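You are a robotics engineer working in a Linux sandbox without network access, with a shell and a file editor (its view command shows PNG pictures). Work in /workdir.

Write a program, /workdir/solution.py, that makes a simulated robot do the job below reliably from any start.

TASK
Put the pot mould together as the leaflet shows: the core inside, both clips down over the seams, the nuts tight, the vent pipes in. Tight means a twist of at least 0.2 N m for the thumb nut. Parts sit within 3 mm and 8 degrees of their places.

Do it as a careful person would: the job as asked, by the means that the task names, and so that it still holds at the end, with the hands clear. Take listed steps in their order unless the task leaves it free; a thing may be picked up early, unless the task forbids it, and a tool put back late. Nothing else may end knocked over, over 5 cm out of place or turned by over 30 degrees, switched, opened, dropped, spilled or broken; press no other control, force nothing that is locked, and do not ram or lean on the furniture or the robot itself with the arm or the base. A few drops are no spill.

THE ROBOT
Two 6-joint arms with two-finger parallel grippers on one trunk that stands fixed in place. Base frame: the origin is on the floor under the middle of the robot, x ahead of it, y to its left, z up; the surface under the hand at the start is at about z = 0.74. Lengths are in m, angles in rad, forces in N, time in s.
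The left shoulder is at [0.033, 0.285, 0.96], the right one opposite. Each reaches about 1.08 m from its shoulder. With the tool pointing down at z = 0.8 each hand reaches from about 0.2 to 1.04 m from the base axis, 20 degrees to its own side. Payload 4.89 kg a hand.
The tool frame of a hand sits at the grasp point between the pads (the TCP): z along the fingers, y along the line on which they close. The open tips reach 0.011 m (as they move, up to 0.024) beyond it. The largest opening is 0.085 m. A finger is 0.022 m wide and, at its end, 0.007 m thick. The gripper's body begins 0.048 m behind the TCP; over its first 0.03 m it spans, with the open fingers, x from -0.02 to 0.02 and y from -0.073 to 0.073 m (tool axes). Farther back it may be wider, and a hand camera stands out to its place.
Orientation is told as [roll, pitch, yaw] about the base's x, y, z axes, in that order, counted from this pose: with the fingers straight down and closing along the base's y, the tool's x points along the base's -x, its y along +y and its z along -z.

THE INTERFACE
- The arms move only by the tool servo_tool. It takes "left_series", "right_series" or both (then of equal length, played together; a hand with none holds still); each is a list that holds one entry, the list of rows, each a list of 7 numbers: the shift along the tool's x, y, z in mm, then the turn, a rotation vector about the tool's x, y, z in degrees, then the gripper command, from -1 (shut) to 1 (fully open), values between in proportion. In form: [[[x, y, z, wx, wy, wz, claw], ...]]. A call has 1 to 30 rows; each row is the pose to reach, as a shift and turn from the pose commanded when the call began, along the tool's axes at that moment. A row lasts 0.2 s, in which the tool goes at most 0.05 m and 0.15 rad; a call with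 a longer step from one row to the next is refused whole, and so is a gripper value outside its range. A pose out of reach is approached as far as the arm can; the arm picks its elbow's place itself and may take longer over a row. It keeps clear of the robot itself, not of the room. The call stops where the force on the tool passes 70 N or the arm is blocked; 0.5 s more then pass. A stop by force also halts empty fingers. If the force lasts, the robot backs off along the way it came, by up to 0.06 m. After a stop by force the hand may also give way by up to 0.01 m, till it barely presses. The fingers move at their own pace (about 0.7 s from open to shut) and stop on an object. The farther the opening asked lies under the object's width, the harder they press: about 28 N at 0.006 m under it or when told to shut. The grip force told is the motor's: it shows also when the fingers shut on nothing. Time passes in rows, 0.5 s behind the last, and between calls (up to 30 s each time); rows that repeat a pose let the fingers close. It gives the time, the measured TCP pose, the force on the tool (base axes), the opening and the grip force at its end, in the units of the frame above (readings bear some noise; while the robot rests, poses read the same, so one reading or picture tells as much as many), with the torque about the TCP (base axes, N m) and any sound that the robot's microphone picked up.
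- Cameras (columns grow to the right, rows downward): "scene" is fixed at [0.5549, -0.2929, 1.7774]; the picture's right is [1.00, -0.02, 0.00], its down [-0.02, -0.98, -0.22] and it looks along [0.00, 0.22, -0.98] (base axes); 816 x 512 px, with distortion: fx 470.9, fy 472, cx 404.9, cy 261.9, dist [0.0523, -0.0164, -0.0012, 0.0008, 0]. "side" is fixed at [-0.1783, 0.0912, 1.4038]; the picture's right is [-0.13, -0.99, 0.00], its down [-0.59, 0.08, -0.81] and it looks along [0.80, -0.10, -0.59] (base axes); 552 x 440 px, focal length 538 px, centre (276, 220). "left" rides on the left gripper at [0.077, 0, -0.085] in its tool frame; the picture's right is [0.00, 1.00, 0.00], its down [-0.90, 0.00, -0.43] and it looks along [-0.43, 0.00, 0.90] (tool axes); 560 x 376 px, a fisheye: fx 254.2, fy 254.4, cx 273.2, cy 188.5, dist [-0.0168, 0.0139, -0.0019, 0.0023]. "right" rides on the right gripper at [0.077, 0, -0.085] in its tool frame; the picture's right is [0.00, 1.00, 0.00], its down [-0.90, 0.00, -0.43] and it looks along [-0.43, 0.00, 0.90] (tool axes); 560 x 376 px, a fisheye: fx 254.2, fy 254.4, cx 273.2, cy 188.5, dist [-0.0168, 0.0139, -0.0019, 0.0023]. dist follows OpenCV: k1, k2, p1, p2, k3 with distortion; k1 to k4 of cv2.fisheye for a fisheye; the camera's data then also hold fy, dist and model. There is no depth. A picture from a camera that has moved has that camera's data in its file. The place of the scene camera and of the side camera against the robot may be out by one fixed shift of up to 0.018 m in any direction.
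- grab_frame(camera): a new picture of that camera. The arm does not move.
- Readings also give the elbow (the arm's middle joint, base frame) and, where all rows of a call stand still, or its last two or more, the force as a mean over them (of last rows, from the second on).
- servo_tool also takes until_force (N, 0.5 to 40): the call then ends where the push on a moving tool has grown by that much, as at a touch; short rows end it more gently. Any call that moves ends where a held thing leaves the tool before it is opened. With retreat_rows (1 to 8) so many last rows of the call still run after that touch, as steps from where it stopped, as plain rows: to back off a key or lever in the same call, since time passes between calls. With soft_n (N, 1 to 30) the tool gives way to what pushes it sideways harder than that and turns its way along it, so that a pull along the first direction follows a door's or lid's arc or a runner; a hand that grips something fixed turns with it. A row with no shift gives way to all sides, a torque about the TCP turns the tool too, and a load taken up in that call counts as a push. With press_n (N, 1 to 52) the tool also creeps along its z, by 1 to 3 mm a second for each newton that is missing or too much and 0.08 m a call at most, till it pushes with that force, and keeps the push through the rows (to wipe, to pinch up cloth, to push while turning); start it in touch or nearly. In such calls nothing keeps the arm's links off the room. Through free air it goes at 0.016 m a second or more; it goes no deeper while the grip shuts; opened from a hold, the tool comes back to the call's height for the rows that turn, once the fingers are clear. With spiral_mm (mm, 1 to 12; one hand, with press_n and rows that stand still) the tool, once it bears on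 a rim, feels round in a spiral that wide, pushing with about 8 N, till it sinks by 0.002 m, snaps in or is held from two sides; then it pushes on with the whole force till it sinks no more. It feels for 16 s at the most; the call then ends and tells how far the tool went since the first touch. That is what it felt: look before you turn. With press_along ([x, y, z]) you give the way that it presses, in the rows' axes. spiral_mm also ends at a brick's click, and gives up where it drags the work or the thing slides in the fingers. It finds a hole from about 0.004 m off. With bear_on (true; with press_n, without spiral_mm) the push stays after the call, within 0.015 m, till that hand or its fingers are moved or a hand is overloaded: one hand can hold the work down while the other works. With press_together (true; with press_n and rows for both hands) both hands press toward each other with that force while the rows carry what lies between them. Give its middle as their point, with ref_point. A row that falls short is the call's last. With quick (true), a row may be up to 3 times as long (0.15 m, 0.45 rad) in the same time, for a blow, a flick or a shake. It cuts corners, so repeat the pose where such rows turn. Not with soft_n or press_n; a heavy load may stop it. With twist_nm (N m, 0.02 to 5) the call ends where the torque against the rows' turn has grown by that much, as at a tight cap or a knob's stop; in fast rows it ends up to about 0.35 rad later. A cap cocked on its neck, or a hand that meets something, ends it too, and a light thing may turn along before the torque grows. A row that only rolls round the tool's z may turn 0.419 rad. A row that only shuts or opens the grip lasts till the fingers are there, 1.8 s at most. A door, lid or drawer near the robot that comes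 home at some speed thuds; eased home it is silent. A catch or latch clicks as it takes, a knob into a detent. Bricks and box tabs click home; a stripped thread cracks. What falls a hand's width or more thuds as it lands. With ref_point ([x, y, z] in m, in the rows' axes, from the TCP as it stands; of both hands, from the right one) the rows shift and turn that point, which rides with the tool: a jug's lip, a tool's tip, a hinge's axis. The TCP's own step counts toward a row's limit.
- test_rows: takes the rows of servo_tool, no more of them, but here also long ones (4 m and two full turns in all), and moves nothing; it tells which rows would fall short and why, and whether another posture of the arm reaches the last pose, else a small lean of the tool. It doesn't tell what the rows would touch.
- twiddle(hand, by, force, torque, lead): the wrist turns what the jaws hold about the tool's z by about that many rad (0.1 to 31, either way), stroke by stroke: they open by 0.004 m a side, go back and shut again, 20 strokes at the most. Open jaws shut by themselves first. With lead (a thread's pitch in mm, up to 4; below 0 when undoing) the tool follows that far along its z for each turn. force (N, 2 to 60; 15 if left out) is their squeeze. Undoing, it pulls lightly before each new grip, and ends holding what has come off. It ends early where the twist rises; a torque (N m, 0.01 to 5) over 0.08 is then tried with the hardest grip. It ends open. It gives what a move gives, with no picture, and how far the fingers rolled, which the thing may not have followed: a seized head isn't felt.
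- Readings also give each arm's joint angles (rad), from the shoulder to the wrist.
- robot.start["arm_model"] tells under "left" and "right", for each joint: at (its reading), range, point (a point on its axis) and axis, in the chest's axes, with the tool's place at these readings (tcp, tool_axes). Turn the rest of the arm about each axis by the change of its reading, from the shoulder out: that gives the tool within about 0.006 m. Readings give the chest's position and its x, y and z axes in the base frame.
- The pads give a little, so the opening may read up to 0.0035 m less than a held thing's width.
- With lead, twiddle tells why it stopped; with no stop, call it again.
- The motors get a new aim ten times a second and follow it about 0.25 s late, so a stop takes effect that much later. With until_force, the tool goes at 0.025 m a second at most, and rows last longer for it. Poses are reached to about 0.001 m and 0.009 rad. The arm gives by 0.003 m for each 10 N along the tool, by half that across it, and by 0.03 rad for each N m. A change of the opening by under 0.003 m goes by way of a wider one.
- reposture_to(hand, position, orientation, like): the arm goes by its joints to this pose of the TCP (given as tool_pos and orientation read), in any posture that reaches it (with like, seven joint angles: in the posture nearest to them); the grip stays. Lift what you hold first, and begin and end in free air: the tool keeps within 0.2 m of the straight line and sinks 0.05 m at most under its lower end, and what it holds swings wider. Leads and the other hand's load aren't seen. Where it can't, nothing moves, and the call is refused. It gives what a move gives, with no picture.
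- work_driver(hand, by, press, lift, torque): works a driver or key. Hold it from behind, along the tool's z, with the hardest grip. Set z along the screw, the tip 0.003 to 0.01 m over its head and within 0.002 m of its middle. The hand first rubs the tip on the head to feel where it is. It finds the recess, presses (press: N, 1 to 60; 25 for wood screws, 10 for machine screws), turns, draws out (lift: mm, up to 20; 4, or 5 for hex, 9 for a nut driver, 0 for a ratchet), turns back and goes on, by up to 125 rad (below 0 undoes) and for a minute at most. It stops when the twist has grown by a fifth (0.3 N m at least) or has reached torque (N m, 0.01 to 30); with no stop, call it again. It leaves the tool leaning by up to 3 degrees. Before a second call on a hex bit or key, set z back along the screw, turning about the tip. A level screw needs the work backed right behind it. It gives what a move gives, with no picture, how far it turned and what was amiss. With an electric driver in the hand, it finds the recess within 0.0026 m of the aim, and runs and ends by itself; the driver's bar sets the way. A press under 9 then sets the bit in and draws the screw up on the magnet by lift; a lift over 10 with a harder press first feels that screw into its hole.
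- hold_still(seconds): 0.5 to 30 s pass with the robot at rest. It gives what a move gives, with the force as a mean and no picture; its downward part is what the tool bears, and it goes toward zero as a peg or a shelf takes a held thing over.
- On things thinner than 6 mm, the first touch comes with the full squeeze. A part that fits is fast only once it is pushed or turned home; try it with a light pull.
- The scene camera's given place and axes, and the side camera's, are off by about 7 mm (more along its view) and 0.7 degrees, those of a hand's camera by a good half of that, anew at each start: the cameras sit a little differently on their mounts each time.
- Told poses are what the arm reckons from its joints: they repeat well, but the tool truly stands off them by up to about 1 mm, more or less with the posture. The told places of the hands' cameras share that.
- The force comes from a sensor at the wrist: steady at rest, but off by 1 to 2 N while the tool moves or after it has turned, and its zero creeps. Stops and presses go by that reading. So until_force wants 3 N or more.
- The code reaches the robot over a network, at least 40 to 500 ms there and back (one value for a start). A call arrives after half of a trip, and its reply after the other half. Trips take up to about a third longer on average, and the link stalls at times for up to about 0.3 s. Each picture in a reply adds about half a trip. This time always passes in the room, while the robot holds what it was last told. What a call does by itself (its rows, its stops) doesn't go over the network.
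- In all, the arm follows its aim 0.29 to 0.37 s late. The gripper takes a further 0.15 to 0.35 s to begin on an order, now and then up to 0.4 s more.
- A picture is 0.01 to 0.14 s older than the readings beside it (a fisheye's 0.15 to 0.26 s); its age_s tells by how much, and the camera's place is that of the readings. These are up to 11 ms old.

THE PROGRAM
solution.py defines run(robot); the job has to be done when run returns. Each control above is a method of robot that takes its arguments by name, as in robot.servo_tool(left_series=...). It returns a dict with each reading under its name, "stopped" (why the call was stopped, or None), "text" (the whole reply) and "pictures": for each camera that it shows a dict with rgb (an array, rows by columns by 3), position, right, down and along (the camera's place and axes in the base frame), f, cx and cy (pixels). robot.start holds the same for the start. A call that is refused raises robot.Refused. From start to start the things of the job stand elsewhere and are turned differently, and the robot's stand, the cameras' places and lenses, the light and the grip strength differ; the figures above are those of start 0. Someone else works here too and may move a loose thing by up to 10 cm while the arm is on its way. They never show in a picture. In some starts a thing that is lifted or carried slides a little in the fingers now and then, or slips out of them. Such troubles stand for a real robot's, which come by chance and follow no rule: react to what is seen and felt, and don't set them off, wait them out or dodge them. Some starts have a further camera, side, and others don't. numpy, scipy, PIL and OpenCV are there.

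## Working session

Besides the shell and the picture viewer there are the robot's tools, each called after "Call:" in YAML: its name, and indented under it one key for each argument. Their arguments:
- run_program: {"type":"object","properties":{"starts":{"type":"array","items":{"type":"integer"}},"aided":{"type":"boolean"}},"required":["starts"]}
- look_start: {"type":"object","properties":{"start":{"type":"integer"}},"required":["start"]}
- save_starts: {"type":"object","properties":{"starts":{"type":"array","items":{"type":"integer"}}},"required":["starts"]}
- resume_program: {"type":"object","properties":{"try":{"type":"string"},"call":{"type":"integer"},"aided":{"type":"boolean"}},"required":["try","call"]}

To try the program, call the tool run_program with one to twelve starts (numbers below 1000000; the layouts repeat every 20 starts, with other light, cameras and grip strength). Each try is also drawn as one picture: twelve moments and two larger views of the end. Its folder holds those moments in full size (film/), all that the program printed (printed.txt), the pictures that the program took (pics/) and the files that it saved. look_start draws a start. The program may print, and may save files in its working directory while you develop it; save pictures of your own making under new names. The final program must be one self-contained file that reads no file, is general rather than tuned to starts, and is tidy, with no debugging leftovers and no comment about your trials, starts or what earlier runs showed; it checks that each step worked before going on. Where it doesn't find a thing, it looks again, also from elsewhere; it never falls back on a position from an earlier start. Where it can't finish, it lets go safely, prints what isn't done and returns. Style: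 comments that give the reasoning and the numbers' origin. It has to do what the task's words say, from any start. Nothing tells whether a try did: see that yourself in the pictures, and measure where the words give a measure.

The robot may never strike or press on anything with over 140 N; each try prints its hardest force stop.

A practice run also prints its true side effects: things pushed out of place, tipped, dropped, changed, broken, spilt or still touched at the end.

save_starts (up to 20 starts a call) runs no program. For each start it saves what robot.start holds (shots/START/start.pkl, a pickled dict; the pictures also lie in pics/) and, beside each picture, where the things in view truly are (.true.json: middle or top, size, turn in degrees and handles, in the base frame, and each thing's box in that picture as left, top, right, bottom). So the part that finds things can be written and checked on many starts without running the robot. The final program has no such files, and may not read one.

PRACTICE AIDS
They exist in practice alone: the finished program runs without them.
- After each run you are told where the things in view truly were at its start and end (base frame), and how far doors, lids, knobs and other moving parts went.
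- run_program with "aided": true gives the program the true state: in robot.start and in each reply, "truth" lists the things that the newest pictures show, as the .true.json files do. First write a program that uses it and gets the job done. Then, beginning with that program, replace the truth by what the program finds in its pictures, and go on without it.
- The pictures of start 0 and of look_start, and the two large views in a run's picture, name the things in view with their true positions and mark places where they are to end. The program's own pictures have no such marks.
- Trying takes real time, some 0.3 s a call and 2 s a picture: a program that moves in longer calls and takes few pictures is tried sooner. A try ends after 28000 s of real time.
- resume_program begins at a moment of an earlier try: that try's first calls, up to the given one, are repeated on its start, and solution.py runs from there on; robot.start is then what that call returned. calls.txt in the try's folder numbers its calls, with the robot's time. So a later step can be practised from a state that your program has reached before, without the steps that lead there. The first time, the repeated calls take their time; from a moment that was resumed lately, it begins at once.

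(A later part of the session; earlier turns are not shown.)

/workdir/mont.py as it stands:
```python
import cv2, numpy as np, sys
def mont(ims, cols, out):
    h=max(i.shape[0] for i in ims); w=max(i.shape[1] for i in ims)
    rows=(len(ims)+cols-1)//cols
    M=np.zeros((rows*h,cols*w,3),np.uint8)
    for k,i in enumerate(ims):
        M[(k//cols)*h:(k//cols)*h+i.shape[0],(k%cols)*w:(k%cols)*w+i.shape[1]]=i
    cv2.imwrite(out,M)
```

View /workdir/v/a.png

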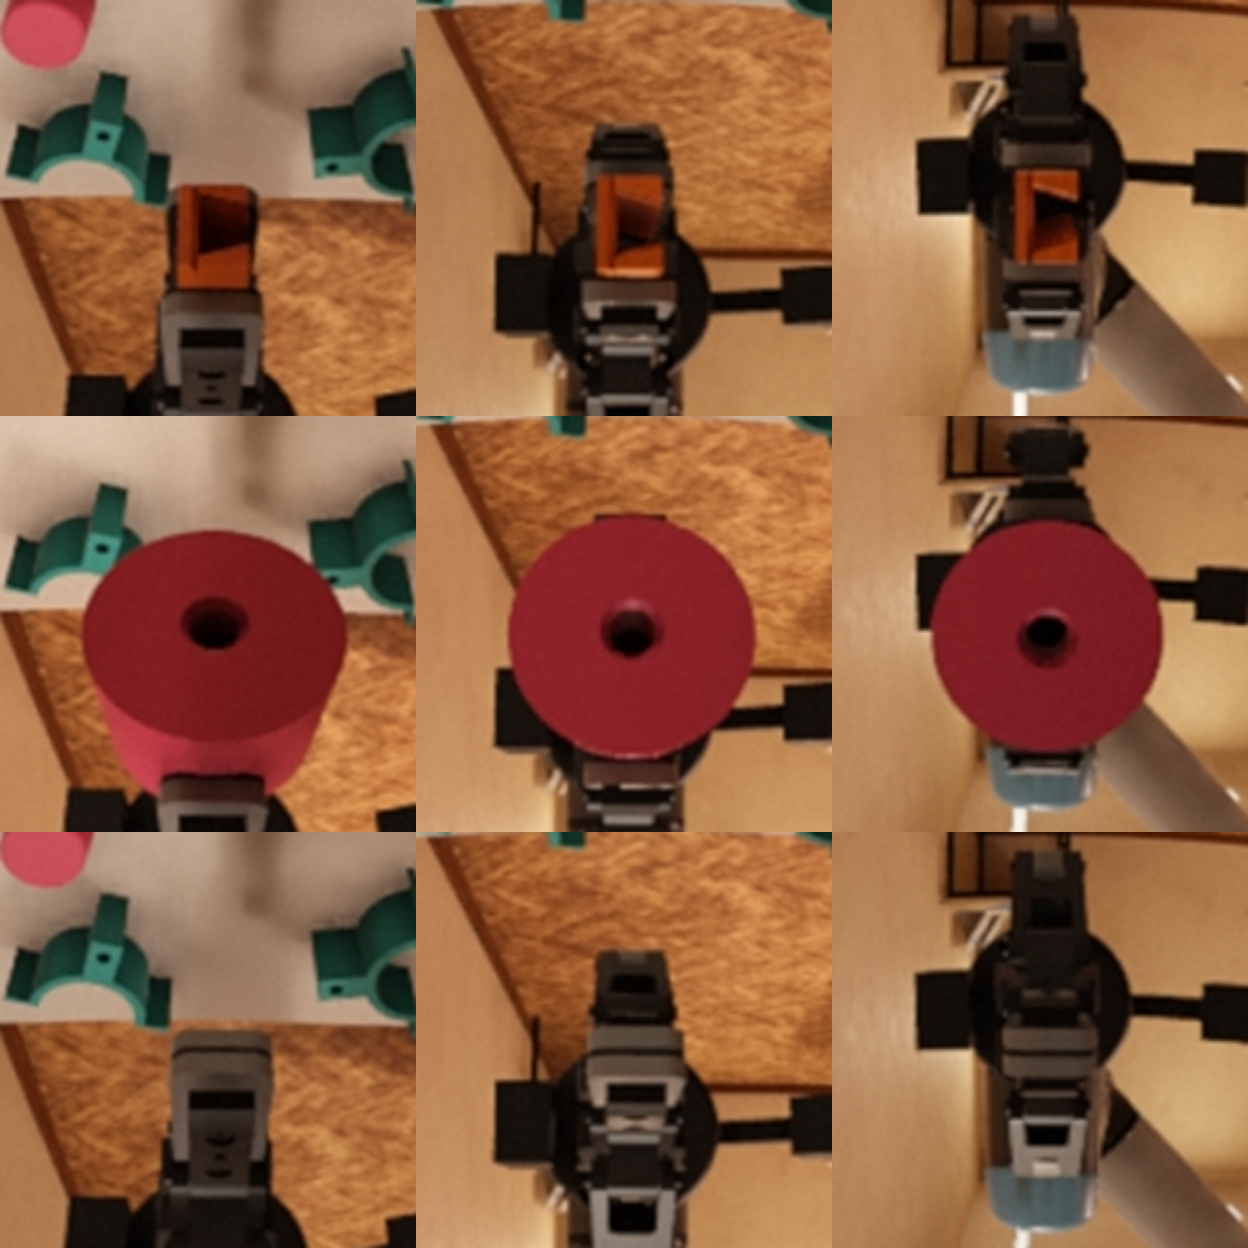

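View /workdir/v/b.png

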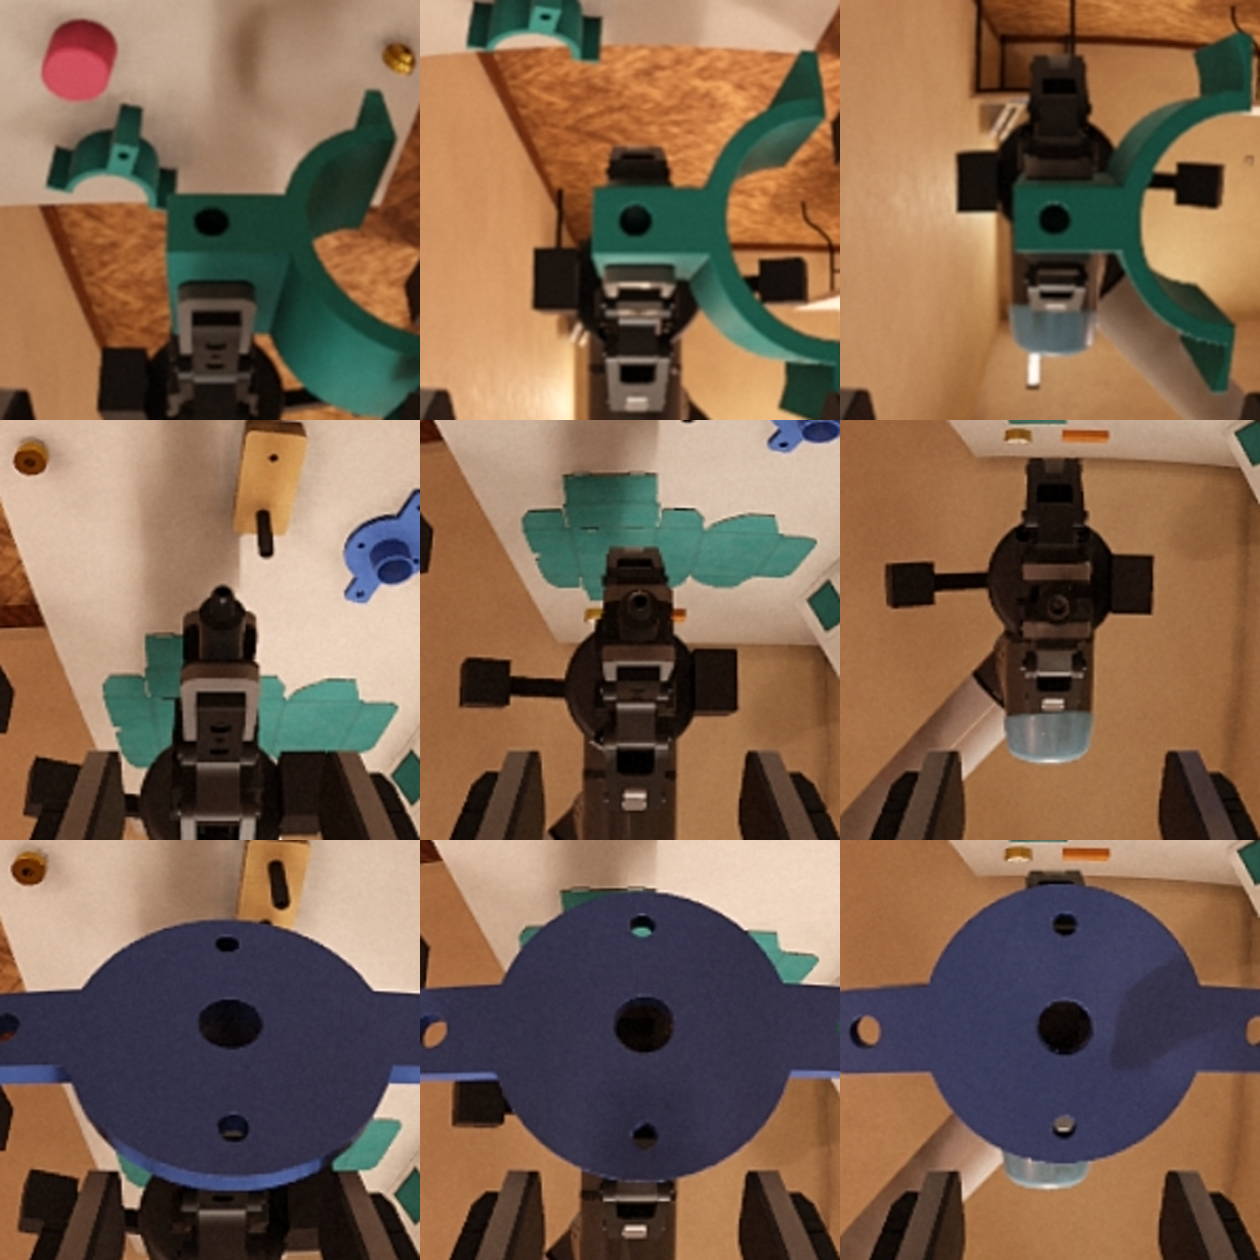

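View /workdir/v/c.png

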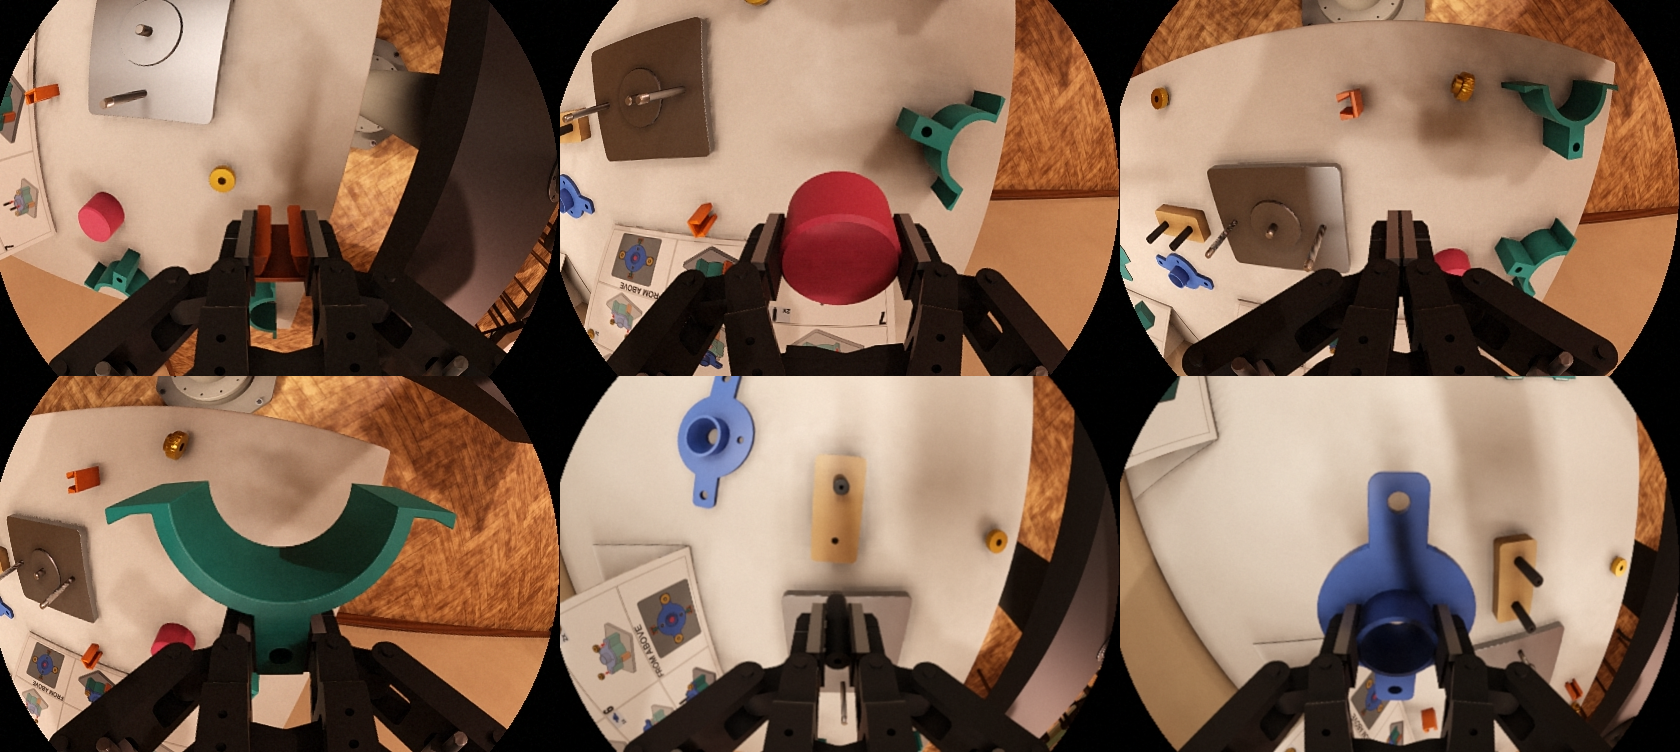

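View /workdir/v/d.png

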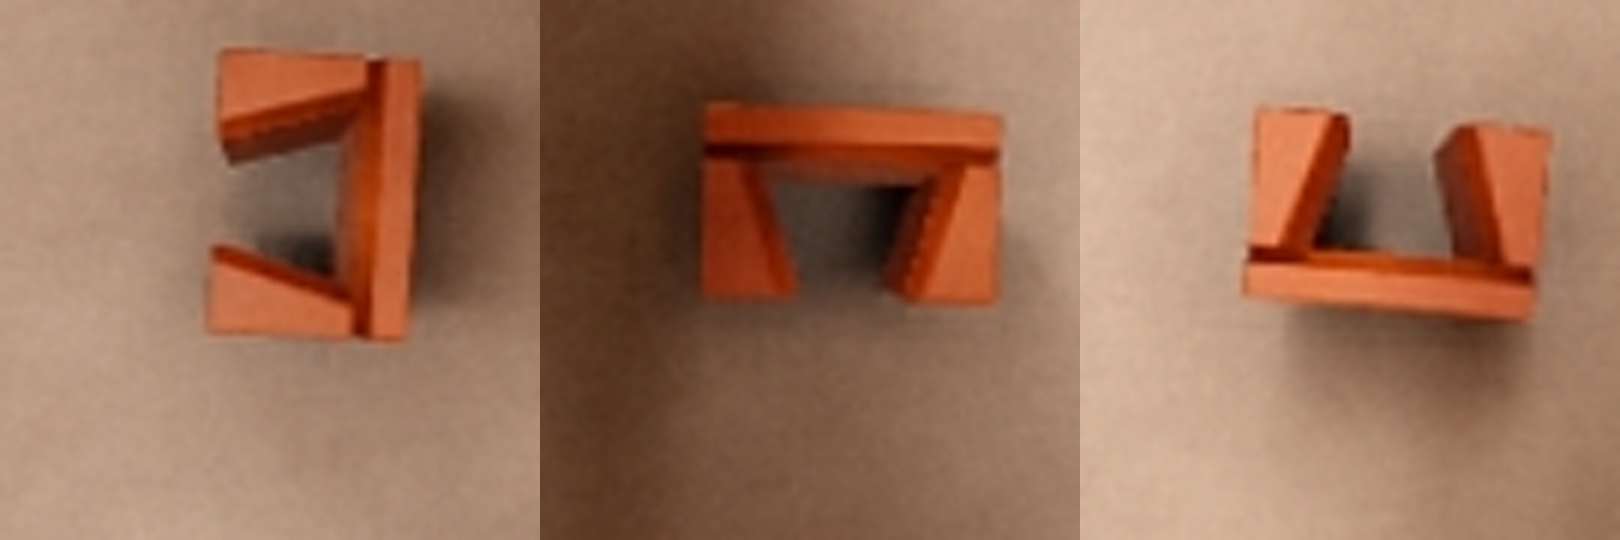

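```bash
cd /workdir; mkdir -p src; cat > src/a_geom.py <<'E'
import itertools
import math

import cv2
import numpy as np
from scipy import ndimage
from scipy.spatial.transform import Rotation

# ---------------------------------------------------------------- poses (4 x 4, mm)

TABLE = 740.0  # height of the table top, from the task


def shift(x=0.0, y=0.0, z=0.0):
    pose = np.eye(4)
    pose[:3, 3] = x, y, z
    return pose


def turn(x=0.0, y=0.0, z=0.0):
    """The pose turned by this rotation vector."""
    pose = np.eye(4)
    pose[:3, :3] = Rotation.from_rotvec([x, y, z]).as_matrix()
    return pose


def nudge(six):
    """Three shifts and a rotation vector as one pose."""
    return shift(*six[:3]) @ turn(*six[3:])


def inv(pose):
    return np.linalg.inv(pose)


def carry(pose, points):
    return np.asarray(points, float) @ pose[:3, :3].T + pose[:3, 3]


def place_of(pose):
    return pose[:3, 3].copy()


def yaw_of(pose):
    return math.atan2(pose[1, 0], pose[0, 0])


def turn_of(pose):
    return Rotation.from_matrix(pose[:3, :3]).as_rotvec()


def wrap(angle):
    return (angle + math.pi) % math.tau - math.pi


def norm(vector):
    return float(np.linalg.norm(vector))


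def unit(vectors):
    return vectors / np.maximum(np.linalg.norm(vectors, axis=-1, keepdims=True), 1e-9)


E
cat > src/b_shape.py <<'E'
# ---------------------------------------------------------------- shapes


def arc(radius, start=0.0, end=math.tau, at=(0.0, 0.0)):
    angles = np.linspace(start, end, max(4, int(abs(end - start) * 7)))
    return np.c_[np.cos(angles), np.sin(angles)] * radius + at


def ring(radius, at=(0.0, 0.0)):
    return arc(radius, at=at)[:-1]


def bore(radius, at=(0.0, 0.0)):
    """A hole: its outline runs clockwise, so that its wall faces inward."""
    return ring(radius, at)[::-1]


def slab(half_x, half_y, corner):
    signs = ((1, 1), (-1, 1), (-1, -1), (1, -1))
    return np.vstack([arc(corner, k * math.pi / 2, (k + 1) * math.pi / 2,
                          (sx * (half_x - corner), sy * (half_y - corner)))
                      for k, (sx, sy) in enumerate(signs)])


def along(a, b, spacing):
    """Evenly spread points on the line from a to b."""
    count = max(1, round(norm(b - a) / spacing))
    return a + np.outer((np.arange(count) + 0.5) / count, b - a)


class Shape:
    """A solid made of walls, each (outline, lower z, upper z[, upper outline]).

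    It tells which of its edges a camera sees, and what it hides.
    """

    CELL = 0.5  # mm, of the maps of its lower and upper surface

    def __init__(self, *walls, spacing=1.5):
        self.walls = []
        for outline, z0, z1, *upper in walls:
            top = upper[0] if upper else outline
            self.walls.append((np.c_[outline, np.full(len(outline), z0)],
                               np.c_[top, np.full(len(top), z1)]))
        self.corners = np.vstack([rim for wall in self.walls for rim in wall])
        self.low, self.high = self.corners.min(0), self.corners.max(0)
        self.middle = (self.low + self.high) / 2
        self.radius = np.linalg.norm(self.corners - self.middle, axis=1).max()
        self._sample_edges(spacing)
        self._map_surfaces()

    def _sample_edges(self, spacing):
        """Points on all edges: place, direction, the two faces' normals, is it a crease."""
        rows = []
        for lower, upper in self.walls:
            step = np.roll(lower, -1, 0) - lower
            faces = unit(np.cross(step, upper - lower))
            for rim, cap in ((lower, -1), (upper, 1)):
                closed = np.vstack([rim, rim[:1]])
                run = np.r_[0, np.cumsum(np.linalg.norm(np.diff(closed, axis=0), axis=1))]
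                for s in np.arange(spacing / 2, run[-1], spacing):
                    k = np.searchsorted(run, s) - 1
                    way = unit(closed[k + 1] - closed[k])
                    rows.append(np.r_[closed[k] + way * (s - run[k]), way, faces[k], 0, 0, cap, 1])
            for k, (a, b) in enumerate(zip(lower, upper)):
                crease = faces[k] @ faces[k - 1] < 0.8
                rows += [np.r_[p, unit(b - a), faces[k], faces[k - 1], crease]
                         for p in along(a, b, spacing)]
        self.edges = np.array(rows)

    def _map_surfaces(self):
        size = np.ceil((self.high - self.low)[:2] / self.CELL).astype(int) + 3
        self.under, self.over = np.full(size, np.inf), np.full(size, -np.inf)
        for lower, upper in self.walls:
            solid = cv2.contourArea(lower[:, :2].astype(np.float32), True) > 0
            for f in np.linspace(0, 1, 9):
                rim = lower + f * (upper - lower)
                cells = np.zeros(size, np.uint8)
                outline = ((rim[:, :2] - self.low[:2]) / self.CELL + 1)[:, ::-1]
                cv2.fillPoly(cells, [np.round(outline * 16).astype(np.int32)], 1, shift=4)
                if solid:
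                    inside = cv2.erode(cells, np.ones((3, 3), np.uint8)) > 0
                    self.under[inside] = np.minimum(self.under[inside], rim[0, 2])
                    self.over[inside] = np.maximum(self.over[inside], rim[0, 2])
                else:
                    self.over[cells > 0] = np.minimum(self.over[cells > 0], lower[0, 2])

    def holds(self, points):
        """Which of these points lie inside."""
        cell = np.rint((points[..., :2] - self.low[:2]) / self.CELL + 1).astype(int)
        i = np.clip(cell[..., 0], 0, self.over.shape[0] - 1)
        j = np.clip(cell[..., 1], 0, self.over.shape[1] - 1)
        return (points[..., 2] > self.under[i, j] + 0.2) & (points[..., 2] < self.over[i, j] - 0.2)

    def hides(self, points, eye):
        """Which of these points it hides from the eye (both in its own frame)."""
        rays = unit(eye - points)
        with np.errstate(divide="ignore", invalid="ignore"):
            ends = np.stack([(self.low - points) / rays, (self.high - points) / rays])
        near = np.maximum(np.nanmax(ends.min(0), axis=1), 0.5)
        far = np.minimum(np.nanmin(ends.max(0), axis=1), np.linalg.norm(eye - points, axis=1))
        hidden = near < far
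        if hidden.any():
            depth = np.linspace(near[hidden], far[hidden], 80).T[..., None]
            hidden[hidden] = self.holds(points[hidden, None] + depth * rays[hidden, None]).any(1)
        return hidden

    def seen_edges(self, eye):
        """Points on creases and outlines that the eye sees, with their directions."""
        rays = eye - self.edges[:, :3]
        first = (rays * self.edges[:, 6:9]).sum(1) > 0
        second = (rays * self.edges[:, 9:12]).sum(1) > 0
        edges = self.edges[(first != second) | (first & (self.edges[:, 12] > 0))]
        edges = edges[~self.hides(edges[:, :3], eye)]
        return edges[:, :3], edges[:, 3:6]


E
cat > src/d_view.py <<'E'
# ---------------------------------------------------------------- pictures


class View:
    """One picture with its camera. `told` is the camera's pose as the robot tells it."""

    def __init__(self, picture, mount=None):
        self.rgb = np.asarray(picture["rgb"])
        axes = np.array([picture["right"], picture["down"], picture["along"]], float).T
        self.told = shift(*np.array(picture["position"]) * 1000)
        self.told[:3, :3] = Rotation.from_matrix(axes).as_matrix()
        self.pose = self.told if mount is None else self.told @ mount
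        self.focal = np.array([picture["f"], picture.get("fy", picture["f"])], float)
        self.centre = np.array([picture["cx"], picture["cy"]], float)
        self.fisheye = picture.get("model") == "fisheye"
        self.dist = np.array(picture.get("dist", np.zeros(5)), float)
        self.size = np.array(self.rgb.shape[1::-1])
        self.smooth = cv2.GaussianBlur(self.rgb.astype(np.float32), (0, 0), 0.6)
        self.screens = []  # (shape, pose) of what is known to stand in the way

    def lens(self, points):
        """Pixels of points given in the camera's frame."""
        k = self.dist
        if self.fisheye:
            r = np.maximum(np.hypot(points[..., 0], points[..., 1]), 1e-9)
            a = np.arctan2(r, points[..., 2])
            s = a * a
            flat = points[..., :2] * (a * (1 + s * (k[0] + s * (k[1] + s * (k[2] + s * k[3])))) / r)[..., None]
        else:
            flat = np.clip(points[..., :2] / np.maximum(points[..., 2:], 1.0), -1.3, 1.3)
            x, y = flat[..., 0], flat[..., 1]
            s = x * x + y * y
            flat = flat * (1 + s * (k[0] + s * (k[1] + s * k[4])))[..., None] + np.stack(
                [2 * k[2] * x * y + k[3] * (s + 2 * x * x), k[2] * (s + 2 * y * y) + 2 * k[3] * x * y], -1)
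        return flat * self.focal + self.centre

    def pixels(self, points):
        return self.lens(carry(inv(self.pose), points))

    def ground(self, pixels, height):
        """Where the rays through these pixels meet a level plane."""
        camera = np.array([[self.focal[0], 0, self.centre[0]], [0, self.focal[1], self.centre[1]], [0, 0, 1]])
        undo = cv2.fisheye.undistortPoints if self.fisheye else cv2.undistortPoints
        flat = undo(np.asarray(pixels, float).reshape(-1, 1, 2), camera, self.dist)[:, 0]
        rays = np.c_[flat, np.ones(len(flat))] @ self.pose[:3, :3].T
        eye = place_of(self.pose)
        return eye + rays * ((height - eye[2]) / np.minimum(rays[:, 2], -1e-3))[:, None]

    def inside(self, pixels, margin=3):
        good = ((pixels > margin) & (pixels < self.size - 1 - margin)).all(-1)
        if self.fisheye:  # its round field ends about 1.08 rad from the axis
            good &= np.linalg.norm((pixels - self.centre) / self.focal, axis=-1) < 1.05
        return good

    def sample(self, image, pixels):
        flat = pixels.reshape(-1, pixels.shape[-2], 2).astype(np.float32)
        values = cv2.remap(image, flat, None, cv2.INTER_CUBIC, borderMode=cv2.BORDER_REPLICATE)
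        return values.reshape(pixels.shape[:-1] + image.shape[2:])

    def open_to(self, points, others=()):
        """Which of these points are in the picture and not behind something known."""
        good = self.inside(self.pixels(points))
        for shape, pose in (*self.screens, *others):
            back = inv(pose)
            good[good] = ~shape.hides(carry(back, points[good]), carry(back, place_of(self.pose)))
        return good


class Trace:
    """The edges of one shape as one picture shows them near a guessed pose."""

    def __init__(self, view, shape, pose, others, reach):
        self.view = view
        points, ways = shape.seen_edges(carry(inv(pose), place_of(view.pose)))
        at = view.pixels(carry(pose, points))
        tangent = view.pixels(carry(pose, points + ways)) - at
        scale = view.focal[0] / np.linalg.norm(carry(pose, points) - place_of(view.pose), axis=1)
        # An edge that points at the camera has no direction in the picture.
        keep = view.open_to(carry(pose, points), others) & (np.linalg.norm(tangent, axis=1) > 0.3 * scale)
        self.points, at, tangent = points[keep], at[keep], unit(tangent[keep])
        self.normal = tangent[:, ::-1] * (1, -1)
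        self.target, self.weight = at, np.zeros(len(at))
        if len(at):
            self._search(at, tangent, reach)

    def _search(self, at, tangent, reach):
        """Takes for each point the strongest change of colour across its edge, nearer ones first."""
        steps = np.arange(-reach - 1, reach + 1.01, 0.25)
        line = at[:, None] + steps[:, None] * self.normal[:, None]
        profile = sum(self.view.sample(self.view.smooth, line + s * tangent[:, None]) for s in (-1, 0, 1)) / 3
        slope = np.linalg.norm(profile[:, 4:] - profile[:, :-4], axis=2)
        steps = steps[2:-2]
        mid = slope[:, 1:-1]
        peaks = (mid >= slope[:, :-2]) & (mid > slope[:, 2:])
        merit = peaks * np.minimum(mid, 25 + 0.2 * mid) * np.exp(-(steps[1:-1] / reach) ** 2)
        k, rows = merit.argmax(1) + 1, np.arange(len(at))
        a, b, c = slope[rows, k - 1], slope[rows, k], slope[rows, k + 1]
        offset = steps[k] + 0.125 * (a - c) / np.minimum(a - 2 * b + c, -1e-6)
        # Grain alone gives slopes of up to about 4 grey levels a pixel.
        self.weight = np.clip((b - 4) / 14, 0, 1) * (merit.max(1) > 0)
        self.target = at + np.where(self.weight > 0, offset, 0)[:, None] * self.normal

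    def misses(self, camera, pose):
        """Pixels by which each edge point misses its match."""
        return ((self.view.lens(carry(inv(camera) @ pose, self.points)) - self.target) * self.normal).sum(1)


def fit(stage, spread, reaches=(5, 3, 2, 1.5, 1.5)):
    """Moves shapes (and cameras) till their edges lie on those in the pictures.

    stage(x) lists (view, camera pose, [(shape, pose), ...]) for the unknowns x, which start at
    zero and are expected within `spread`. Returns x, each shape's share of matched edges and
    the number of edge points that were in view.
    """
    spread = np.asarray(spread, float)
    x = np.zeros(len(spread))
    for reach in reaches:
        traces = []
        for view, camera, things in stage(x):
            view.pose = camera
            traces += [Trace(view, shape, pose, things[:k] + things[k + 1:], reach)
                       for k, (shape, pose) in enumerate(things)]
        strength = np.concatenate([trace.weight for trace in traces])

        def misses(at):
            pairs = [(camera, pose) for _, camera, things in stage(at) for _, pose in things]
            return np.concatenate([trace.misses(*pair) for trace, pair in zip(traces, pairs)])

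        miss = misses(x)
        slopes = np.stack([(misses(x + step) - miss) / 1e-3 for step in np.diag(spread * 1e-3)], 1)
        change = np.zeros(len(x))
        for width in (reach, reach / 2, reach / 3, reach / 3):
            # Neighbouring points share their errors, so each counts as one of 0.7 px.
            weight = strength / (1 + ((miss + slopes @ change) / width) ** 2) ** 2 / 0.7 ** 2
            change = -np.linalg.solve(slopes.T @ (slopes * weight[:, None]) + np.eye(len(x)),
                                      slopes.T @ (miss * weight) + x / spread)
        x = x + change * spread
    matched = (np.abs(misses(x)) < 0.8) * np.minimum(2 * strength, 1)
    return x, float(matched.mean()) if len(matched) else 0.0, len(matched)


E
cat > src/c_models0.py <<'E'
def half_outline(ri=34.,ro=40.,lug=72.,lw=10.,tip=59.,t0=3.,t1=7.,gap=0.,root=44.):
    a=math.asin(lw/ro); b=math.acos(t0/ro)
    up=np.vstack([[[lug,lw]],arc(ro,a,b),[[t0,root],[t1,tip],[gap,tip]]])
    return np.vstack([up,arc(ri,math.acos(gap/ri),-math.acos(gap/ri)),up[::-1]*(1,-1)])
HALF=Shape((half_outline(),0,50),(bore(4.6,(60,0)),0,50))
BASE=Shape((slab(85,72,6),0,12),(ring(33.5),12,15),(ring(4.5),15,35),(ring(4,(60,0)),12,83),(ring(4,(-60,0)),12,83),spacing=2.5)
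CORE=Shape((ring(27),0,36),(ring(27),36,38,ring(25)))
E
cat > dev.py <<'E'
import pickle,glob,json
from mont import mont
def load(*names):
    g={}
    for n in names: exec(compile(open(f'/workdir/src/{n}.py').read(),n,'exec'),g)
    return g
def overlay(g,view,things,k=5,box=None,pad=12):
    import numpy as np,cv2
    tr=[g['Trace'](view,s,p,things[:i]+things[i+1:],1.5) for i,(s,p) in enumerate(things)]
    px=[view.pixels(g['carry'](p,t.points)) for t,(s,p) in zip(tr,things)]
    al=np.vstack(px+[view.pixels(g['carry'](p,s.corners)) for s,p in things])
    lo=np.clip(al.min(0)-pad,0,view.size-10).astype(int); hi=np.clip(al.max(0)+pad,10,view.size).astype(int)
    if box: k=box/max(hi-lo)
    im=cv2.warpAffine(view.rgb[:,:,::-1],np.array([[k,0,-lo[0]*k],[0,k,-lo[1]*k]],float),tuple(int(v) for v in np.maximum((hi-lo)*k,10)),flags=cv2.INTER_CUBIC)
    for t,q,(s,p) in zip(tr,px,things):
        m=t.misses(view.pose,p)
        for a,mm,w in zip(q,m,t.weight):
            c=(0,255,0) if abs(mm)<0.5 and w>0 else ((0,255,255) if w>0 else (255,0,255))
            cv2.circle(im,tuple(((a-lo)*k*16).astype(int)),18,c,-1,cv2.LINE_AA,4)
    return im
def rectify(g,view,pose,z,xr,yr,k=8,grid=10):
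    import numpy as np,cv2
    xs=np.arange(xr[0],xr[1],1/k); ys=np.arange(yr[1],yr[0],-1/k)
    X,Y=np.meshgrid(xs,ys)
    px=view.pixels(g['carry'](pose,np.stack([X,Y,0*X+z],-1)))
    im=cv2.remap(view.rgb[:,:,::-1].copy(),px.astype(np.float32),None,cv2.INTER_CUBIC)
    return im
E
cat > m1.py <<'E'
from dev import *
g=load('a_geom','b_shape','c_models0','d_view'); globals().update(g)
np.set_printoptions(precision=2,suppress=True,linewidth=160)
L2=pickle.load(open('runs/002_start2/log.pkl','rb')); L3=pickle.load(open('runs/003_start2/log.pkl','rb'))
vb=[View(e['pic']) for e in L2 if e['tag']=='mould base']+[View(e['pic']) for e in L3 if e['tag']=='base']
vh=[View(e['pic']) for e in L2 if e['tag']=='mould half']+[View(e['pic']) for e in L3 if e['tag']=='half'][:2]
vc=[View(e['pic']) for e in L2 if e['tag']=='mould core']
Pb=shift(459,-28,740)@turn(z=np.radians(-91)); Ph=shift(326,279,740)@turn(z=np.radians(11))@shift(-36); Pc=shift(528,184,740)
def stage(x):
    M=nudge(x[:6])
    f=lambda P,y:P@nudge([y[0],y[1],0,0,0,y[2]])
    return [(v,v.told@M,[(BASE,f(Pb,x[6:9]))]) for v in vb]+[(v,v.told@M,[(HALF,f(Ph,x[9:12]))]) for v in vh]+[(v,v.told@M,[(CORE,f(Pc,x[12:15]))]) for v in vc]
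x,q,n=fit(stage,[4,4,4,.01,.01,.01]+[1,1,.02]*3,(10,8,6,4,3,2,2,1.5))
print(x[:3],x[3:6]*1000,x[6:],q,n)
S=stage(x)
for v,c,t in S: v.pose=c
mont([overlay(g,v,t,box=620) for v,c,t in S[3:9]],3,'v/a.png')
mont([overlay(g,v,t,box=620) for v,c,t in S[9:15]],3,'v/b.png')
pickle.dump(x,open('x1.pkl','wb'))
E
time python3 m1.py
```

```text
[-3.72  3.81  5.18] [-3.56  7.15 -1.79] [ 0.03 -0.97  0.01 -0.39  0.76 -0.01 -1.79  0.88 -0.01] 0.6356115937232971 8142
real	0m4.616s
user	0m3.011s
sys	0m1.701s
```

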